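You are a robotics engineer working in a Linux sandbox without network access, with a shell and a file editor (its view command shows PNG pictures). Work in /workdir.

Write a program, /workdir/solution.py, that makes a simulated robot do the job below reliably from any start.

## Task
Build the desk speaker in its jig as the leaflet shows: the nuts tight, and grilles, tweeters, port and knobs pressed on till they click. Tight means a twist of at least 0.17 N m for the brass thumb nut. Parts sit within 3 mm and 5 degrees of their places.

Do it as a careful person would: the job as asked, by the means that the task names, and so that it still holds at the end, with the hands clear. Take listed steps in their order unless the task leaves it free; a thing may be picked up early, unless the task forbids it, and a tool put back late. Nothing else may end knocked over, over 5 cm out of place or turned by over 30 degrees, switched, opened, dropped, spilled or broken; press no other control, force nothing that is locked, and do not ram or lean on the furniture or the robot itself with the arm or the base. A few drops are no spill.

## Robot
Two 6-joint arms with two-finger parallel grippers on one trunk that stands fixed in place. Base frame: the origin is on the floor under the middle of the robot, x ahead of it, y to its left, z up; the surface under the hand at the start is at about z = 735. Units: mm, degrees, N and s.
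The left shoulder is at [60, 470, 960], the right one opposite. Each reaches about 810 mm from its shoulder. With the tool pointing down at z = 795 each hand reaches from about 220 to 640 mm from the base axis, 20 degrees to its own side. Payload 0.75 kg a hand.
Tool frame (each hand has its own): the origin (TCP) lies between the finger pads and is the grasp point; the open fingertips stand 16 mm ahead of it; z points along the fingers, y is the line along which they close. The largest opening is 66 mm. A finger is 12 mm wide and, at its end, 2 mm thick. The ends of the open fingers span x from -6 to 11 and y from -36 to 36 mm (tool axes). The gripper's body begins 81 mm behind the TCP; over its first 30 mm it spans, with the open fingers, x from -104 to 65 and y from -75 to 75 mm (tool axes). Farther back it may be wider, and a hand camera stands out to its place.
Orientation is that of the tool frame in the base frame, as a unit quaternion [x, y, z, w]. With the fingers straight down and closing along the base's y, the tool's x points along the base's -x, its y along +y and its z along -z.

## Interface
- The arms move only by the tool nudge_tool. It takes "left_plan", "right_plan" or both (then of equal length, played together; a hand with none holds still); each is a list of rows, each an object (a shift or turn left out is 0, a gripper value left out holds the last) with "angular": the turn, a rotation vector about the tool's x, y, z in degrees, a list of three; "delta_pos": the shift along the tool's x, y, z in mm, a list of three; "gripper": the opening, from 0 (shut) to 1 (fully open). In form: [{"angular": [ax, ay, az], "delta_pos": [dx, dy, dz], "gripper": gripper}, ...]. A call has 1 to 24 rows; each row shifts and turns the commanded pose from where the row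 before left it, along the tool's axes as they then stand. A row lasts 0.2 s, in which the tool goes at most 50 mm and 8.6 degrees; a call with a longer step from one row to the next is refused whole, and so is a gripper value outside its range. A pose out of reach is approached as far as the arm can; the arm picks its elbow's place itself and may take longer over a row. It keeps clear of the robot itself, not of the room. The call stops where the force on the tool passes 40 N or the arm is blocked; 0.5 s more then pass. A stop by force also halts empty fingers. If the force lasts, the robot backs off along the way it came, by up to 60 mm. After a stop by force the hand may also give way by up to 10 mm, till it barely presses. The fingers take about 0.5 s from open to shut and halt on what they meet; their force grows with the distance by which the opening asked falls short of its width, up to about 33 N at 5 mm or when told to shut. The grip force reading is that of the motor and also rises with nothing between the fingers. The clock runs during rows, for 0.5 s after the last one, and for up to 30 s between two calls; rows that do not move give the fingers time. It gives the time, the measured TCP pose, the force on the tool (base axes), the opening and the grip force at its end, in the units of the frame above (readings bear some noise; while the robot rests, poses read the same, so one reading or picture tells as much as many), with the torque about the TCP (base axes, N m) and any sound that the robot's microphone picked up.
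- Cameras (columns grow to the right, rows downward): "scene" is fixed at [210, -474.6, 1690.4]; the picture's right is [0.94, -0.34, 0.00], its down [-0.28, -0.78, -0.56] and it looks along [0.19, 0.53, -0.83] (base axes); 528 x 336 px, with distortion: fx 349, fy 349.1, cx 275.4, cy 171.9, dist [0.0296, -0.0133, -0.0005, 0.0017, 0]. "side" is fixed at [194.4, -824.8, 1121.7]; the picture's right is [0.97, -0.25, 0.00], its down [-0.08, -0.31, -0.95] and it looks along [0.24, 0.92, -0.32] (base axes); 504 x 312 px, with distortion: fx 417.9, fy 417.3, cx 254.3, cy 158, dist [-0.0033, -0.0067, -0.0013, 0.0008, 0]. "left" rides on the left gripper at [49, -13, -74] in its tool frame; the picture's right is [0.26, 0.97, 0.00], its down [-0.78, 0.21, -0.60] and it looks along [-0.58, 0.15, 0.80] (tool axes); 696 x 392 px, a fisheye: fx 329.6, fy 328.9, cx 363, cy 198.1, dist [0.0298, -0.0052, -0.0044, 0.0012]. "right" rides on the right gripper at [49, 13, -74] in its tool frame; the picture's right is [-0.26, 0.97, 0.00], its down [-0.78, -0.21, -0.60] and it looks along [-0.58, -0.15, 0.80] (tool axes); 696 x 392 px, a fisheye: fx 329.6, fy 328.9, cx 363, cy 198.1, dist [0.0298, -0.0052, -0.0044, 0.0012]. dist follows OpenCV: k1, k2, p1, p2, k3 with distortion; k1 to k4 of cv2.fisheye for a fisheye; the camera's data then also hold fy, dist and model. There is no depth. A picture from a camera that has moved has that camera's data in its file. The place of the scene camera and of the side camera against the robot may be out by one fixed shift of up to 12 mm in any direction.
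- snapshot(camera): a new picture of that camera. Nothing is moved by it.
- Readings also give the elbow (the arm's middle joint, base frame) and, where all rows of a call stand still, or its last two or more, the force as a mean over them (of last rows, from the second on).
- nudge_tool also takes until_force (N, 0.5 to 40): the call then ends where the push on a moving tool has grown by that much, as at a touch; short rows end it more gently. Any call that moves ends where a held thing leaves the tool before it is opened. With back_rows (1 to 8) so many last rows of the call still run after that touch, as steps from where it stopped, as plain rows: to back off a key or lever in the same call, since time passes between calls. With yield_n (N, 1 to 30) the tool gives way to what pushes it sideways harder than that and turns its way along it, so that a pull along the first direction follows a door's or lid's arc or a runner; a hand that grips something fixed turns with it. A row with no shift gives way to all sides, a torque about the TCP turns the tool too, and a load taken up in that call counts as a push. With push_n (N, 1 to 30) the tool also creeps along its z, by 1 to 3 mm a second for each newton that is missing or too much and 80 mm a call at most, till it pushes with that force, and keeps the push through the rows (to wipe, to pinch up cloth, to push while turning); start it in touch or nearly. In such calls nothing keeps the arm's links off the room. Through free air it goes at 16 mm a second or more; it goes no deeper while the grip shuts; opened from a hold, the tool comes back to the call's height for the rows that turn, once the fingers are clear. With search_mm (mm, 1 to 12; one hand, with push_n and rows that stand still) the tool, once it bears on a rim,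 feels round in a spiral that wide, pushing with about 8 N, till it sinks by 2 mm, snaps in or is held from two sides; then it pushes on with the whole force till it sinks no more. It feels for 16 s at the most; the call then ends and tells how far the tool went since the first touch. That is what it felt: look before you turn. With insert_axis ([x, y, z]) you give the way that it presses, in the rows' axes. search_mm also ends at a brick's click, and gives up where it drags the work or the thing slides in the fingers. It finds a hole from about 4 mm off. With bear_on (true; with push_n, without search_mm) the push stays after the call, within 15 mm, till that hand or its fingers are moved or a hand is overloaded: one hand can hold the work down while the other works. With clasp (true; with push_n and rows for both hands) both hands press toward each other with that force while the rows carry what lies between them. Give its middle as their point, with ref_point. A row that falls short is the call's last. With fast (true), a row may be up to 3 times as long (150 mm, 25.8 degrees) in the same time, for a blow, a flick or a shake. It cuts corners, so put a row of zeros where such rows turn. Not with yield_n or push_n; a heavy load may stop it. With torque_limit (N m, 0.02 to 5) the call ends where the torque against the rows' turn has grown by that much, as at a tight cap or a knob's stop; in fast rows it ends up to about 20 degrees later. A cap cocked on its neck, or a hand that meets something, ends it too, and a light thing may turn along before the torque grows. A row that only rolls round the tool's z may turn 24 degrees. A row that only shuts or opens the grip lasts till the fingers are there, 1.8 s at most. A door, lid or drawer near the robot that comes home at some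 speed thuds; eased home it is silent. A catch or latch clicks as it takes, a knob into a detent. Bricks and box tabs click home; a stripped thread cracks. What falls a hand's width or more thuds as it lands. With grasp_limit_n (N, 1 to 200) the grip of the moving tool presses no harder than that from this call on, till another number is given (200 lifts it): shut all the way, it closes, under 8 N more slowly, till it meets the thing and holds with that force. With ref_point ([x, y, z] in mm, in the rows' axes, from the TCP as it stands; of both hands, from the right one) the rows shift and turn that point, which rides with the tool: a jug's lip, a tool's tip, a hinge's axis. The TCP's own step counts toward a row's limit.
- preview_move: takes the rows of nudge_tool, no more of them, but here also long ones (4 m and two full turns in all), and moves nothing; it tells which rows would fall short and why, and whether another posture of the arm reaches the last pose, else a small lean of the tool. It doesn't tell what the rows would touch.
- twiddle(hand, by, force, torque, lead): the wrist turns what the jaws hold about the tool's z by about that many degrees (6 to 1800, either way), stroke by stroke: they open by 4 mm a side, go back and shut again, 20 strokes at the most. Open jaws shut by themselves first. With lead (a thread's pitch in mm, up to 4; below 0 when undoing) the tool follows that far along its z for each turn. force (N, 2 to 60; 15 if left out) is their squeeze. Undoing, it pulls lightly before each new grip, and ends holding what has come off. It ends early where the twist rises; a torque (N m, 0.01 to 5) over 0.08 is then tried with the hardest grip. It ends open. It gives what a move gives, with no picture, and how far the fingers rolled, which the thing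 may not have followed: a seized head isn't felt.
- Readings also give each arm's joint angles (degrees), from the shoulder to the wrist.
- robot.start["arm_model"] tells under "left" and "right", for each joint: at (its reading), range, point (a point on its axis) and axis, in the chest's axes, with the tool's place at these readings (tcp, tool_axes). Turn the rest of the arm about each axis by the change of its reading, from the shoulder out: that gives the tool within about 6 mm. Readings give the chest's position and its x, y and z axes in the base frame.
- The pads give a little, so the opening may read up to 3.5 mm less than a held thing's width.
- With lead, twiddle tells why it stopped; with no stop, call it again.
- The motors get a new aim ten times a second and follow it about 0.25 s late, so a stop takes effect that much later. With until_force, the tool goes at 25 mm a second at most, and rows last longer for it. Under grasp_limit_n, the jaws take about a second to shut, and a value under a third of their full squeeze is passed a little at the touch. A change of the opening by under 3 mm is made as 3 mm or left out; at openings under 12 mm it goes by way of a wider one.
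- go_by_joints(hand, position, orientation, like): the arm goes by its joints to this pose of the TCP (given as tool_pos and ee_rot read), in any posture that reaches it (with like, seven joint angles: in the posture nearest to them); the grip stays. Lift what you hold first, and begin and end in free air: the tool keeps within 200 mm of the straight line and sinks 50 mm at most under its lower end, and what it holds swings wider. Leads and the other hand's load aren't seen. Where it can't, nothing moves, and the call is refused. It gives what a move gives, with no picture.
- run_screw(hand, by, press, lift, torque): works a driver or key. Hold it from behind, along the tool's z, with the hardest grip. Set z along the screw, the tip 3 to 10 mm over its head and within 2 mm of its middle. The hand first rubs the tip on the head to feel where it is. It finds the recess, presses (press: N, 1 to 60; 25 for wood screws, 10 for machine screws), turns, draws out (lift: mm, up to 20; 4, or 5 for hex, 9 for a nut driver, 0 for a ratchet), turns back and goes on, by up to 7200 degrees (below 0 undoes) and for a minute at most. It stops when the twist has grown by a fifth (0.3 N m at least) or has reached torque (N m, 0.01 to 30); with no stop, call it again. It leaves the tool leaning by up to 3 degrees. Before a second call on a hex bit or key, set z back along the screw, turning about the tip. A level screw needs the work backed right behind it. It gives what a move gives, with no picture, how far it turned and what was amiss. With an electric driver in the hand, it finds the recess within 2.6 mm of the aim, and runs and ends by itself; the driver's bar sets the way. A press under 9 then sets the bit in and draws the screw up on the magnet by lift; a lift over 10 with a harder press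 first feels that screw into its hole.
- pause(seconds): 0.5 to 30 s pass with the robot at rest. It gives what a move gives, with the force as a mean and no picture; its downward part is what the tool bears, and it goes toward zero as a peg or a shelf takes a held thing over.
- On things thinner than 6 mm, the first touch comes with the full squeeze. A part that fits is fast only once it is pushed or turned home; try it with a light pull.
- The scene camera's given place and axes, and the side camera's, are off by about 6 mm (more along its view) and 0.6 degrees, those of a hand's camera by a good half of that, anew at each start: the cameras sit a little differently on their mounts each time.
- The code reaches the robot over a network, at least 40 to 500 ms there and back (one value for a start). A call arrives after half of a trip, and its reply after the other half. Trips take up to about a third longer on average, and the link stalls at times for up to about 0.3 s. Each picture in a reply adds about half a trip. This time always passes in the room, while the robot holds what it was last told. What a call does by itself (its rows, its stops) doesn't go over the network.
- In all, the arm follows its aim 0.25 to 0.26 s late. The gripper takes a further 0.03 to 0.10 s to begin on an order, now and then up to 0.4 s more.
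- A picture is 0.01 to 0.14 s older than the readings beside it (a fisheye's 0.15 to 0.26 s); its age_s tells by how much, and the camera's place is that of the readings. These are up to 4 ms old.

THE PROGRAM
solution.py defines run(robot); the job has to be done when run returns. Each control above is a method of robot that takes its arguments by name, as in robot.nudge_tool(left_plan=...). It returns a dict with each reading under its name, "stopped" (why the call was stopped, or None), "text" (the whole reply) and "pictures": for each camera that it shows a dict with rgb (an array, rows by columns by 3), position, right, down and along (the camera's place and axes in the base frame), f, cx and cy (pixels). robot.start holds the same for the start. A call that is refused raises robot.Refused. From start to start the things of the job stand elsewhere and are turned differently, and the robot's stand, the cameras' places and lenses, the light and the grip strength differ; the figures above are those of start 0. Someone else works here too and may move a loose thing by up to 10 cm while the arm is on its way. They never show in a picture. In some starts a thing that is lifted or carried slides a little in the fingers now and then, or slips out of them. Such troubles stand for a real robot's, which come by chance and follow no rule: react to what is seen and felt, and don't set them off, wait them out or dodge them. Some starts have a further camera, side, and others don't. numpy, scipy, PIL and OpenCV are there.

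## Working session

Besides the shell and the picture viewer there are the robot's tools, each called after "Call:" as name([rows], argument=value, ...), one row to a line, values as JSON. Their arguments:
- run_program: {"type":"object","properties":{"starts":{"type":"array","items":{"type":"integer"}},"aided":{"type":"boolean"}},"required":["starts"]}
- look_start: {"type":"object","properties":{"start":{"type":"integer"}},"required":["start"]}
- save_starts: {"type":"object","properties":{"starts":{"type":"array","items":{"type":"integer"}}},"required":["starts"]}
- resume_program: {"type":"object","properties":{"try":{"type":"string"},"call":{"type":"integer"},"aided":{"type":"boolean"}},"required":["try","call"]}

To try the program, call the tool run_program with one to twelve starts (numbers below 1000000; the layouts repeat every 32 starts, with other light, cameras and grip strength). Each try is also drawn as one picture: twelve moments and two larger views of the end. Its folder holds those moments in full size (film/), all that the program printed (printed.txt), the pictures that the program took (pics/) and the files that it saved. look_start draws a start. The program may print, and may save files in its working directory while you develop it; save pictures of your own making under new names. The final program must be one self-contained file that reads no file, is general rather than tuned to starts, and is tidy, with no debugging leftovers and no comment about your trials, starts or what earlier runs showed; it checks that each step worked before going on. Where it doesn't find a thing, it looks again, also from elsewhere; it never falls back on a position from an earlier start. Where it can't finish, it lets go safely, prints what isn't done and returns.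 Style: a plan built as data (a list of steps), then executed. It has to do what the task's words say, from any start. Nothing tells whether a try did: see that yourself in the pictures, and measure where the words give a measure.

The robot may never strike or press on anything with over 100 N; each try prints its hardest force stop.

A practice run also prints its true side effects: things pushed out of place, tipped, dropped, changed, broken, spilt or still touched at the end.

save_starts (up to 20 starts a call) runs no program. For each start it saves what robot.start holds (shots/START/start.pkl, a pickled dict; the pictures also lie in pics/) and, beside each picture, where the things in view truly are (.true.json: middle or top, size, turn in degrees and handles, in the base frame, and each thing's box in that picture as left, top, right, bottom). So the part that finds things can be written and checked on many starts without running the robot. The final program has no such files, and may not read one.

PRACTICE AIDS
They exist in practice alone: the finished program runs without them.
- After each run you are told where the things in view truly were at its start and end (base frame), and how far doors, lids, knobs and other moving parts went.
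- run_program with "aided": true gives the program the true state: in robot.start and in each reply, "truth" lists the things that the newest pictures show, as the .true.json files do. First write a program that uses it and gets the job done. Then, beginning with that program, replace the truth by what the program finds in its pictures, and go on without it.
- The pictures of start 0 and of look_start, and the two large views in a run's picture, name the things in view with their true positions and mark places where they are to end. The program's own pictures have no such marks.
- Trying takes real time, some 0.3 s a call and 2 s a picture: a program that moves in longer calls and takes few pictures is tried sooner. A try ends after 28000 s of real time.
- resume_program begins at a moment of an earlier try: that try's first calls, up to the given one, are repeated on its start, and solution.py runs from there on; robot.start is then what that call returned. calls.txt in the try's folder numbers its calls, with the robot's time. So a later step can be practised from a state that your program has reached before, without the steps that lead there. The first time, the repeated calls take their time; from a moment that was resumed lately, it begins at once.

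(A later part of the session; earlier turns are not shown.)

View /workdir/tmp/a.png

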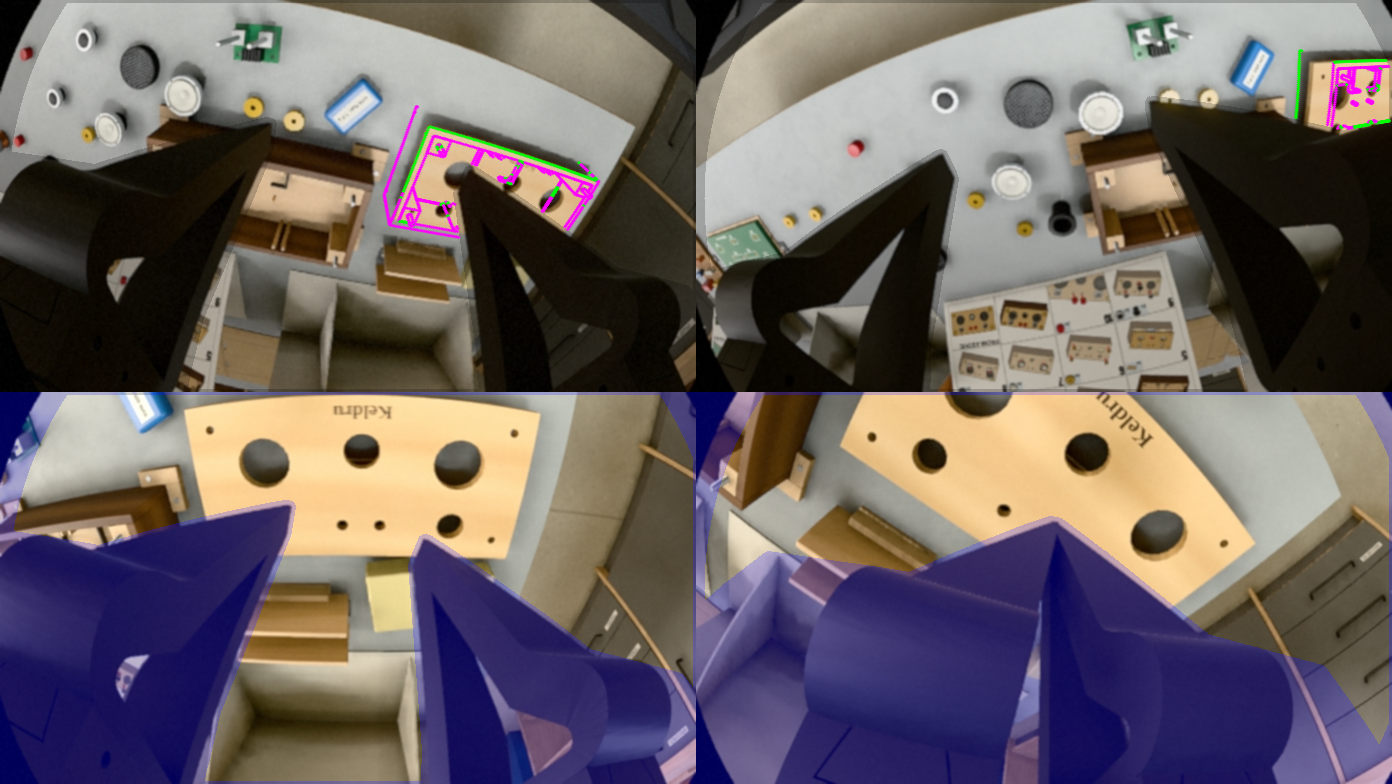

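```bash
cd /workdir; ls; ls src tmp runs | head -100; wc -l src/*; cat src/a_base.py src/b_shape.py
```

```text
pics
runs
shots
solution.py
src
start0
tmp
runs:
003_start0
004_start0
005_start0
005_start16
005_start5
006_start0
006_start16
006_start5
007_start0
007_start16
007_start2
007_start23
007_start5
007_start9

src:
a_base.py
b_shape.py
c_view.py
d_models.py
e_kin.py
f_find.py

tmp:
a.png
b.png
dev.py
dims.py
f1.py
f2.py
fing.py
fits.pkl
fr.py
fr2.py
geo.py
j1.py
j2.py
j3.py
j4.py
j5.py
ke.py
kin.py
m0.png
m1.png
med_left.png
med_right.png
mont.py
plot.py
pm.py
pm2.py
pm3.py
pnp0.py
r1.py
rect039.png
rect044.png
s0_left.png
s0_right.png
s0_scene.png
s0_side.png
sv.pkl
t1.py
t2.py
t3.py
t4.py
truths.py
xlib.py
xlib2.py
zoom.py
   95 src/a_base.py
  141 src/b_shape.py
  156 src/c_view.py
  133 src/d_models.py
  144 src/e_kin.py
   90 src/f_find.py
  759 total
import cv2
import numpy as np
from scipy.spatial.transform import Rotation

cv2.setNumThreads(1)

# ---------------------------------------------------------------------------------------------
# Poses: 4 x 4 matrices, millimetres and degrees
# ---------------------------------------------------------------------------------------------

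UP = np.array([0.0, 0.0, 1.0])
TABLE = 735.0


def rot_y(angle):
    c, s = np.cos(np.radians(angle)), np.sin(np.radians(angle))
    return np.array([[c, 0, s], [0, 1, 0], [-s, 0, c]])


def rot_z(angle):
    c, s = np.cos(np.radians(angle)), np.sin(np.radians(angle))
    return np.array([[c, -s, 0], [s, c, 0], [0, 0, 1]])


def rot(vector):
    return cv2.Rodrigues(np.radians(np.asarray(vector, float)))[0]


def rotvec(R):
    return Rotation.from_matrix(R).as_rotvec(degrees=True)


def pose(p=(0, 0, 0), R=None):
    T = np.eye(4)
    T[:3, 3] = p
    if R is not None:
        T[:3, :3] = R
    return T


def upright(x, y, z, yaw=0.0):
    return pose((x, y, z), rot_z(yaw))


def inv(T):
    return pose(-T[:3, :3].T @ T[:3, 3], T[:3, :3].T)


def apply(T, points):
    return np.asarray(points, float) @ T[:3, :3].T + T[:3, 3]


def shifted(T, by):
    return pose(T[:3, 3] + by, T[:3, :3])


def lifted(T, height):
    return shifted(T, height * UP)


def turned(T, R, pivot):
    return pose(pivot + R @ (T[:3, 3] - pivot), R @ T[:3, :3])


def twisted(T, twist, pivot):
    """T turned by twist[3:] about the pivot, then shifted by twist[:3]."""
    return shifted(turned(T, rot(twist[3:]), pivot), twist[:3])


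def twist_between(A, B, pivot):
    """The twist about the pivot that takes A to B."""
    D = B @ inv(A)
    return np.r_[apply(D, pivot) - pivot, rotvec(D[:3, :3])]


def yaw_of(T):
    return np.degrees(np.arctan2(T[1, 0] - T[0, 1], T[0, 0] + T[1, 1]))


def tilt_of(T):
    return np.degrees(np.arccos(np.clip(T[2, 2], -1, 1)))


def wrap(angle, period=360.0):
    return (angle + period / 2) % period - period / 2


def unit(v):
    return v / np.maximum(np.linalg.norm(v, axis=-1, keepdims=True), 1e-12)


def distance(A, B):
    """The level distance between two poses."""
    return float(np.linalg.norm(A[:2, 3] - B[:2, 3]))


# ---------------------------------------------------------------------------------------------
# Shapes: coloured boxes and upright cylinders
# ---------------------------------------------------------------------------------------------

SIDE_SHADE = 0.55


def box(x, y, z, colour, edges=True):
    return "box", np.array([sorted(x), sorted(y), sorted(z)], float).T.ravel(), colour, edges


def cylinder(x, y, z, diameter, colour, edges=True):
    return "cylinder", np.array([x, y, z[0], diameter / 2, 0, z[1]], float), colour, edges


def spot(x, y, z, diameter, colour):
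    """A hole or a round patch in a top face."""
    return cylinder(x, y, (z, z + 0.02), diameter, colour)


def span(middle, size):
    return middle - size / 2, middle + size / 2


class Shape:
    """A rigid thing made of solids, with points spread along its edges."""

    def __init__(self, solids, spacing=3.0):
        solids = sorted(solids, key=lambda solid: solid[0])
        self.solids = solids
        self.boxes = np.array([s[1] for s in solids if s[0] == "box"]).reshape(-1, 6)
        self.cylinders = np.array([s[1] for s in solids if s[0] == "cylinder"]).reshape(-1, 6)
        self.colours = np.array([s[2] for s in solids], float)
        self.spacing = spacing
        rows = [np.c_[points, tangents, np.full(len(points), i)]
                for i, (kind, size, _, edges) in enumerate(solids) if edges
                for points, tangents in (self._box_edges if kind == "box" else self._rims)(size)]
        self.rigid_edges = np.vstack(rows + [np.zeros((0, 7))])
        ends = np.vstack([self.boxes[:, :3], self.boxes[:, 3:]] + [
            [[x - r, y - r, z0], [x + r, y + r, z1]] for x, y, z0, r, _, z1 in self.cylinders])
        self.low, self.high = ends.min(0), ends.max(0)

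    def _spread(self, start, end):
        count = max(1, int(np.linalg.norm(end - start) / self.spacing))
        along = (np.arange(count) + 0.5)[:, None] / count
        return start + along * (end - start), np.tile(unit(end - start), (count, 1))

    def _box_edges(self, size):
        for axis in range(3):
            for a in (0, 3):
                for b in (0, 3):
                    i, j = (axis + 1) % 3, (axis + 2) % 3
                    start = size[:3].copy()
                    start[i], start[j] = size[i + a], size[j + b]
                    end = start.copy()
                    end[axis] = size[axis + 3]
                    if end[axis] - start[axis] > 1.0:
                        yield self._spread(start, end)

    def _rims(self, size):
        x, y, z0, radius, _, z1 = size
        angle = np.linspace(0, 2 * np.pi, max(10, int(2 * np.pi * radius / self.spacing)), False)
        c, s = np.cos(angle), np.sin(angle)
        for z in (z1, z0) if z1 - z0 > 0.5 else (z1,):
            yield np.c_[x + radius * c, y + radius * s, z + 0 * c], np.c_[-s, c, 0 * c]

    def edges(self, eye):
        """Rows of point, tangent and solid, with the cylinders' outlines as seen from the eye."""
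        rows = [self.rigid_edges]
        for i, (x, y, z0, radius, _, z1) in enumerate(self.cylinders, len(self.boxes)):
            away = np.hypot(eye[0] - x, eye[1] - y)
            if self.solids[i][3] and z1 - z0 > 2 and away > radius * 1.2:
                for side in (-1, 1):
                    a = np.arctan2(eye[1] - y, eye[0] - x) + side * np.arccos(radius / away)
                    foot = np.array([x + radius * np.cos(a), y + radius * np.sin(a), z0])
                    points, tangents = self._spread(foot, foot + (z1 - z0) * UP)
                    rows.append(np.c_[points, tangents, np.full(len(points), i)])
        return np.vstack(rows)

    def cast(self, eye, rays):
        """How far each ray goes till it meets the shape, and the colour there."""
        reach = np.full(len(rays), np.inf)
        colour = np.zeros((len(rays), 3))
        inverse = 1 / np.where(np.abs(rays) < 1e-9, 1e-9, rays)
        a, b = (self.low - eye) * inverse, (self.high - eye) * inverse
        near = np.flatnonzero(np.minimum(a, b).max(1) <= np.maximum(a, b).min(1))
        if not len(near):
            return reach, colour
        rays, inverse = rays[near], inverse[near]

        def slab(table, axis):
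            a = np.outer(inverse[:, axis], table[:, axis] - eye[axis])
            b = np.outer(inverse[:, axis], table[:, axis + 3] - eye[axis])
            return np.minimum(a, b), np.maximum(a, b)

        (x0, x1), (y0, y1) = slab(self.boxes, 0), slab(self.boxes, 1)
        offset = self.cylinders[:, :2] - eye[:2]
        flat = np.maximum((rays[:, :2] ** 2).sum(1), 1e-12)[:, None]
        middle = rays[:, :2] @ offset.T / flat
        half = middle ** 2 - ((offset ** 2).sum(1) - self.cylinders[:, 3] ** 2) / flat
        half = np.where(half > 0, np.sqrt(np.abs(half)), -1.0)
        side_in = np.hstack([np.maximum(x0, y0), middle - half])
        side_out = np.hstack([np.minimum(x1, y1), middle + half])
        top_in, top_out = slab(np.vstack([self.boxes, self.cylinders]), 2)
        enter = np.maximum(side_in, top_in)
        enter[(enter > np.minimum(side_out, top_out)) | (enter < 0)] = np.inf
        first = np.arange(len(rays)), enter.argmin(1)
        reach[near] = enter[first]
        shade = np.where(top_in[first] > side_in[first], 1.0, SIDE_SHADE)
        colour[near] = self.colours[first[1]] * shade[:, None]
        return reach, colour

    def seen(self, view, T, others=(), most=500):
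        """The edge points in sight, with the colour step that is expected across each."""
        rows = self.edges(apply(inv(T), view.eye))
        rows = rows[view.shows(view.project(apply(T, rows[:, :3])))]
        if len(rows) > 4 * most:
            rows = rows[np.linspace(0, len(rows) - 1, 4 * most).astype(int)]
        points = apply(T, rows[:, :3])
        pixels, normals = view.normals(points, rows[:, 3:6] @ T[:3, :3].T)
        rays = view.rays(np.vstack([pixels, pixels - 1.3 * normals, pixels + 1.3 * normals]))
        reach, colour, _ = cast_scene([(self, T), *others], view.eye, rays)
        reach, colour = reach.reshape(3, -1), colour.reshape(3, -1, 3)
        step = colour[2] - colour[1]
        contrast = np.linalg.norm(step, axis=1) / (np.linalg.norm(colour[1] + colour[2], axis=1) + 1)
        seen = (reach[0] > np.linalg.norm(points - view.eye, axis=1) - 0.3) & (contrast > 0.06)
        return rows[seen], unit(step[seen])


def cast_scene(things, eye, rays):
    """Casts rays against (shape, pose) pairs and the table: their reach, colour and thing."""
    reach = np.where(rays[:, 2] < 0, (TABLE - 0.5 - eye[2]) / np.minimum(rays[:, 2], -1e-9), 1e5)
    colour = np.tile(np.array(GREY, float), (len(rays), 1))
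    which = np.full(len(rays), -1)
    for i, (shape, T) in enumerate(things):
        far, seen = shape.cast(apply(inv(T), eye), rays @ T[:3, :3])
        nearer = far < reach + (30 if i == 0 else 0) * (which < 0)
        reach[nearer], colour[nearer], which[nearer] = far[nearer], seen[nearer], i
    return reach, colour, which
```

```bash
cd /workdir; cat src/c_view.py src/d_models.py
```

```text
# ---------------------------------------------------------------------------------------------
# Pictures, and fitting shapes to their edges
# ---------------------------------------------------------------------------------------------

class Fit:
    """A fitted pose: how well it is pinned down, and what share of its edges was found."""

    def __init__(self, T, information=None, share=0.0, count=0):
        self.T, self.information, self.share, self.count = T, information, share, count


class View:
    """One picture of a hand's fisheye camera, with the camera's pose T."""

    def __init__(self, picture, T):
        self.T = T
        self.image = cv2.GaussianBlur(picture["rgb"].astype(np.float32), (0, 0), 0.7)
        self.focal = np.array([picture["f"], picture.get("fy", picture["f"])])
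        self.centre = np.array([picture["cx"], picture["cy"]])
        self.dist = np.asarray(picture["dist"], float)
        self.size = np.array(self.image.shape[1::-1])
        self.free = np.zeros(self.image.shape[:2], np.uint8)
        cv2.circle(self.free, tuple(int(c) for c in self.centre), int(1.08 * self.focal[0]), 1, -1)
        self.free[:3] = self.free[-3:] = self.free[:, :3] = self.free[:, -3:] = 0

    @property
    def eye(self):
        return self.T[:3, 3]

    def _bent(self, angle):
        return angle * np.polyval(np.r_[self.dist[::-1], 1], angle ** 2)

    def project(self, points):
        local = (points - self.eye) @ self.T[:3, :3]
        radius = np.maximum(np.hypot(local[..., 0], local[..., 1]), 1e-9)
        angle = np.arctan2(radius, local[..., 2])
        bent = np.where(angle < 1.4, self._bent(angle), angle + 0.1)
        return self.centre + self.focal * local[..., :2] * (bent / radius)[..., None]

    def rays(self, pixels):
        flat = (np.asarray(pixels, float) - self.centre) / self.focal
        bent = np.maximum(np.linalg.norm(flat, axis=-1), 1e-9)
        angle = bent
        for _ in range(4):
            angle = angle + bent - self._bent(angle)
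        local = np.concatenate([flat * (np.sin(angle) / bent)[..., None], np.cos(angle)[..., None]], -1)
        return local @ self.T[:3, :3].T

    def on_level(self, pixels, z):
        rays = self.rays(pixels)
        return self.eye + rays * ((z - self.eye[2]) / np.minimum(rays[..., 2:], -1e-3))

    def sample(self, pixels, image=None):
        image = self.image if image is None else image
        grid = np.asarray(pixels, np.float32).reshape(len(pixels), -1, 2)
        values = cv2.remap(image, grid, None, cv2.INTER_LINEAR, borderMode=cv2.BORDER_REPLICATE)
        return values.reshape(np.shape(pixels)[:-1] + image.shape[2:])

    def shows(self, pixels):
        u = np.clip(np.rint(pixels), 0, self.size - 1).astype(int)
        return self.free[u[..., 1], u[..., 0]] > 0

    def hide(self, corners, margin=7):
        """Takes a convex piece of the hand out of what the picture is said to show."""
        along = np.linspace(0, 1, 6)[:, None, None, None]
        pixels = self.project((corners[:, None] * along + corners[None] * (1 - along)).reshape(-1, 3))
        hull = cv2.convexHull(np.rint(pixels).astype(np.int32))
        cv2.fillConvexPoly(self.free, hull, 0)
        cv2.polylines(self.free, [hull], True, 0, margin)

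    def normals(self, points, tangents):
        pixels = self.project(points)
        along = unit(self.project(points + 0.1 * tangents) - pixels)
        return pixels, np.c_[-along[:, 1], along[:, 0]]

    def edge_offsets(self, pixels, normals, steps, reach):
        """How far along its normal each edge lies in the picture, and how marked it is."""
        offsets = np.arange(-reach - 1.5, reach + 1.6, 0.5)
        line = pixels[:, None] + offsets[None, :, None] * normals[:, None]
        aside = np.c_[normals[:, 1], -normals[:, 0]][:, None]
        profile = sum(self.sample(line + k * aside) for k in (-1.2, 0, 1.2)) / 3
        change = profile[:, 2:] - profile[:, :-2]
        size = np.linalg.norm(change, axis=2)
        agreement = np.einsum("nkc,nc->nk", change, steps) / (size + 1e-3)
        slope = size * np.clip(0.25 + 1.5 * agreement, 0, 1) * self.shows(line[:, 1:-1])
        middle = slope[:, 1:-1]
        peak = (middle >= slope[:, :-2]) & (middle > slope[:, 2:])
        marked = middle / (np.linalg.norm(profile[:, 2:-2], axis=2) + 60)
        merit = np.minimum(marked, 0.1) * peak * np.exp(-0.8 * (offsets[2:-2] / reach) ** 2)
        i, k = np.arange(len(pixels)), merit.argmax(1)
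        a, b, c = slope[i, k], slope[i, k + 1], slope[i, k + 2]
        fine = np.clip(0.25 * (c - a) / np.maximum(2 * b - a - c, 1e-6), -0.3, 0.3)
        return offsets[2:-2][k] + fine, marked[i, k] * peak[i, k]

    def fit(self, shape, start, leeway, pivot=None, others=(), reaches=(6, 3, 2), prior=None):
        """Moves the shape from its start pose onto the picture's edges.

        leeway: how far the pose may be from the prior, as a twist about the pivot."""
        prior = start if prior is None else prior
        pivot = prior[:3, 3] if pivot is None else pivot
        stiffness = np.diag(1 / np.square(leeway)) if np.ndim(leeway) == 1 else np.linalg.inv(leeway)
        twist = twist_between(prior, start, pivot)
        for reach in reaches:
            T = twisted(prior, twist, pivot)
            rows, steps = shape.seen(self, T, others)
            if len(rows) < 6:
                return Fit(T)
            points = apply(T, rows[:, :3])
            pixels, normals = self.normals(points, rows[:, 3:6] @ T[:3, :3].T)
            offsets, marked = self.edge_offsets(pixels, normals, steps, reach)
            pull = np.stack([((self.project(points + 0.1 * e) - pixels) * normals).sum(1) * 10
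                             for e in np.eye(3)], 1)
            J = np.hstack([pull, np.radians(np.cross(points - pivot - twist[:3], pull))])
            trust = np.clip((marked - 0.012) / 0.04, 0, 1) * min(1.0, 60 / len(rows))
            change = np.zeros(6)
            for scale in np.geomspace(reach, max(0.5, reach / 6), 7):
                weight = trust / (1 + ((offsets - J @ change) / scale) ** 2) ** 2 / max(0.5, reach / 6) ** 2
                information = J.T @ (J * weight[:, None])
                change = np.linalg.solve(information + stiffness, J.T @ (weight * offsets) - stiffness @ twist)
            twist = twist_between(prior, twisted(T, change, pivot + twist[:3]), pivot)
        found = (np.abs(offsets - J @ change) < 1.0) & (marked > 0.02)
        return Fit(twisted(prior, twist, pivot), information, found.mean(), int(found.sum()))

    def best_shifts(self, shape, T, radius, others=(), count=1):
        """The shifts in the picture that lay most of the shape's edges on matching ones."""
        rows, steps = shape.seen(self, T, others, most=300)
        if len(rows) < 6:
            return []
        pick = np.linspace(0, len(rows) - 1, min(len(rows), 250)).astype(int)
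        rows, steps = rows[pick], steps[pick]
        pixels, normals = self.normals(apply(T, rows[:, :3]), rows[:, 3:6] @ T[:3, :3].T)
        soft = cv2.GaussianBlur(self.image, (0, 0), 1.5)
        scale = (self.free / (np.linalg.norm(soft, axis=2) + 60))[..., None].astype(np.float32)
        slopes = np.dstack([np.gradient(soft, axis=1) * scale, np.gradient(soft, axis=0) * scale])
        slopes = np.pad(slopes, ((radius, radius), (radius, radius), (0, 0)))
        total = np.zeros((radius + 1, radius + 1), np.float32)
        for (u, v), normal, step in zip(np.rint(pixels).astype(int), normals, steps):
            patch = slopes[v:v + 2 * radius + 1:2, u:u + 2 * radius + 1:2]
            total += np.clip(patch @ np.outer(normal, step).ravel().astype(np.float32), -0.01, 0.03)
        peaks = np.argwhere(total == cv2.dilate(total, np.ones((5, 5))))
        peaks = peaks[np.argsort(-total[tuple(peaks.T)])[:count]]
        return [(total[v, u] / len(rows) / 0.03, pixels.mean(0), 2.0 * np.array([u, v]) - radius)
                for v, u in peaks]

    def search(self, shape, prior, leeway, pivot, radius, others=(), variants=(), tries=2):
        """Fits a shape that may be far from its prior in the picture."""
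        starts = []
        for T in (prior, *variants):
            for score, middle, shift in self.best_shifts(shape, T, radius, others, tries):
                a, b = self.rays([middle, middle + shift])
                starts.append((score, turned(T, rot(np.degrees(np.cross(a, b))), self.eye)))
        starts.sort(key=lambda start: -start[0])
        fits = [self.fit(shape, T, leeway, pivot, others, (12, 8, 5, 3, 2), prior) for _, T in starts[:tries]]
        return max(fits, key=lambda fit: fit.share, default=Fit(prior))


# ---------------------------------------------------------------------------------------------
# The kit. Each part's origin is the middle of its underside, its axes are the cabinet's when fitted
# ---------------------------------------------------------------------------------------------

GREY, PLY, WALNUT, SHADOW = (165, 165, 162), (235, 190, 130), (125, 85, 55), (45, 35, 25)
BLACK, BRASS, SILVER, WHITE = (35, 33, 32), (215, 165, 45), (215, 215, 215), (235, 232, 222)
RED, GREEN, BLUE, FOAM = (200, 25, 28), (20, 125, 55), (15, 100, 200), (215, 200, 105)

CABINET_FOOT = TABLE - 0.7
FLOOR, RIM, FACE, STUD_TOP, SHAFT_TOP = 8.8, 69.7, 78.7, 87.0, 89.8
SIGNS = (1, -1)
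STUDS = [(-50, 120), (50, 120), (-50, -120), (50, -120)]


def cabinet_solids():
    solids = [box((-61, 61), (-131, 131), (0, FLOOR), (200, 160, 110), False)]
    solids += [cylinder(x, y, (RIM, STUD_TOP), 5, SILVER) for x, y in STUDS]
    for s in SIGNS:
        solids += [box((s * 61, s * 70), (-140, 140), (0, RIM), WALNUT),
                   box((-61, 61), (s * 131, s * 140), (0, RIM), WALNUT),
                   box((s * 60.99, s * 61), (-131, 131), (FLOOR, FLOOR + 0.01), WALNUT),
                   box((-61, 61), (s * 130.99, s * 131), (FLOOR, FLOOR + 0.01), WALNUT),
                   cylinder(16, s * 21, (FLOOR, 17.7), 4, (170, 115, 20)),
                   box((-48.2, -3.8), (s * 33.9, s * 36.7), (FLOOR, 16.3), BLACK),
                   box((-48.2, -45.4), (s * 14.4, s * 36.7), (FLOOR, 16.3), BLACK),
                   box((-6.6, -3.8), (s * 14.4, s * 36.7), (FLOOR, 16.3), BLACK)]
        for u in SIGNS:
            solids += [box((u * 39.3, u * 61), (s * 109.3, s * 131), (FLOOR, RIM), PLY)]
            solids += [box((u * 55.1, u * 61), (s * 42 + k * 3.4, s * 42 + k * 8.5), (FLOOR, 66.9), PLY)
                       for k in SIGNS]
    return solids


def baffle_solids():
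    holes = [(-26, 0, 28)] + [(x, y, 6.3) for x, y in STUDS]
    for s in SIGNS:
        holes += [(-18, s * 78, 42), (38, s * 78, 24), (39, s * 16, 9)]
    return [box((-70, 70), (-140, 140), (0, 9), (245, 195, 125))] + [spot(x, y, 9, d, SHADOW) for x, y, d in holes]


def amplifier_solids():
    solids = [box((-22, 22), (-28, 28), (0, 2), GREEN), box((-20.6, -9.5), (-11, 11), (2, 17), BLACK)]
    for s in SIGNS:
        solids += [box((2, 18), span(s * 16, 16), (2, 20), (200, 205, 205)),
                   cylinder(10, s * 16, (20, 81), 6, WHITE), spot(-13, s * 21, 2, 4.5, (90, 90, 80))]
    return solids


class Grip:
    """Where the fingertips go on a part, and how they may be turned there."""

    def __init__(self, point, width, yaws=(0,), leans=(0,), pitches=(0, 10, 20, 30, 40, -10, -20, -30)):
        self.point, self.width, self.yaws, self.leans, self.pitches = np.array(point, float), width, yaws, leans, pitches


class Kind:
    """A sort of part. outline: the height and size of its plainest rim; period: its symmetry."""

    def __init__(self, name, solids, outline, colour, period, grips, spacing=2.0):
        self.name, self.shape, self.colour = name, Shape(solids, spacing), np.array(colour, float)
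        self.level, self.size, self.period, self.grips = outline[0], outline[1:], period, grips
        self.round = len(self.size) == 1
        self.height = self.shape.high[2]
        self.radius = self.size[0] / 2 if self.round else float(np.hypot(*self.shape.high[:2]))


def round_kind(name, solids, level, diameter, colour, grip_height):
    return Kind(name, solids, (level, diameter), colour, 15, [Grip((0, 0, grip_height), diameter)], 1.5)


CABINET = Kind("cabinet", cabinet_solids(), (RIM, 140, 280), (150, 110, 70), 180, [], 3.0)
BAFFLE = Kind("baffle", baffle_solids(), (9, 140, 280), PLY, 360, [
    Grip((-54.5, 0, -1), 30.5, (90, -90), pitches=(0, 10, 20))], 3.0)
AMPLIFIER = Kind("amplifier", amplifier_solids(), (2, 44, 56), (70, 125, 85), 360, [
    Grip((10, s * 16, 66), 6, range(0, 360, 30)) for s in SIGNS])
BATTERY = Kind("battery", [box(span(0, 37), span(0, 66), (0, 19), BLUE),
                           box(span(0, 16), span(0, 48), (19, 19.02), WHITE)],
               (17, 37, 66), (100, 150, 210), 180, [Grip((0, 0, 11), 37, (90,), (-6, 6))])
DIVIDER = Kind("divider", [box(span(0, 120.8), span(0, 6), (0, 60), PLY)], (60, 120.8, 6), PLY, 180, [
    Grip((x, 0, 47), 6) for x in (0, 15, -15, 30, -30)])
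PAD = Kind("pad", [box(span(0, 78), span(0, 46), (0, 28), FOAM)], (28, 78, 46), FOAM, 180, [
    Grip((x, 0, 18), 46, leans=(-6, 6)) for x in (0, 14, -14)], 3.0)
NUT = round_kind("nut", [cylinder(0, 0, (0, 3.4), 12, BRASS, False), cylinder(0, 0, (3.4, 12.5), 24.6, BRASS),
                         spot(0, 0, 12.5, 5.4, SHADOW)], 12.5, 24.6, BRASS, 3.0)
DRIVER = round_kind("driver", [cylinder(0, 0, (0, 11), 31, BLACK), cylinder(0, 0, (11, 16), 33, BLACK, False),
                               cylinder(0, 0, (16, 21), 38, BLACK, False), cylinder(0, 0, (21, 29), 51, SILVER)],
                    29, 51, SILVER, 21.5)
GRILLE = round_kind("grille", [cylinder(0, 0, (0, 15), 58.5, (45, 45, 45))], 15, 58.5, (60, 60, 60), 4.0)
TWEETER = round_kind("tweeter", [cylinder(0, 0, (0, 11), 22.5, BLACK), cylinder(0, 0, (11, 19.5), 32.5, SILVER),
                                 spot(0, 0, 19.5, 21, (70, 68, 68))], 19.5, 32.5, (130, 130, 130), 11.5)
PORT = round_kind("port", [cylinder(0, 0, (0, 35), 26.5, BLACK), cylinder(0, 0, (35, 42), 36, (50, 48, 46)),
                           spot(0, 0, 42, 27, (12, 12, 12))], 42, 36, BLACK, 35.0)
KNOB = round_kind("knob", [cylinder(0, 0, (0, 15.7), 20, RED)], 15.7, 20, RED, 5.0)

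JIG = Shape([box((u * 45, u * 95), (s * 115, s * 165), (0, 20), PLY) for u in SIGNS for s in SIGNS])

# ---------------------------------------------------------------------------------------------
# The hand, in tool axes
# ---------------------------------------------------------------------------------------------

FULL_OPENING = 66.0
TIP = np.array([4.5, 0.0, 14.5])
TIP_HALF_WIDTH = 5.0
# Sections through a finger: z, its two ends along x, and its two faces outward of the opening.
FINGER = [(14.3, (-0.5, 9.5), (0.0, 1.8)), (-38.0, (-19.0, 20.1), (4.8, 22.9)),
          (-50.0, (-23.5, 28.0), (5.0, 36.0)), (-81.0, (-34.0, 30.0), (6.0, 38.0))]
HAND_BOXES = [((-104, 65), (-75, 75), (-140, -81)), ((33, 68), (-35, 35), (-90, -66))]


def finger_pieces(width):
    """The corners of the convex pieces of both fingers."""
    return [np.array([(x, s * (width / 2 + y), z) for z, xs, ys in pair for x in xs for y in ys])
            for s in SIGNS for pair in zip(FINGER, FINGER[1:])]


class FingerOutline:
    """The dark outline of the open fingers, as a hand's own camera sees it."""

    def __init__(self, width):
        (z0, x0, y0), (z1, x1, y1) = FINGER[:2]
        lines = [((x1[0], y1[0], z1), (x0[0], y0[0], z0), 18), ((x0[0], y0[0], z0), (x0[1], y0[0], z0), 4),
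                 ((x0[1], y0[1] * 0.7, z0), (x1[1], y1[1], z1), 22)]
        rows = []
        for s in SIGNS:
            for start, end, count in lines:
                start, end = ((np.add(p, (0, width / 2, 0))) * (1, s, 1) for p in (start, end))
                along = np.linspace(0, 1, count + 2)[1:-1, None]
                rows.append(np.c_[start + along * (end - start), np.tile(-s * unit(end - start), (count, 1))])
        self.rows = np.vstack(rows)

    def seen(self, view, T, others=(), most=None):
        return self.rows, unit(np.ones((len(self.rows), 3)))
```

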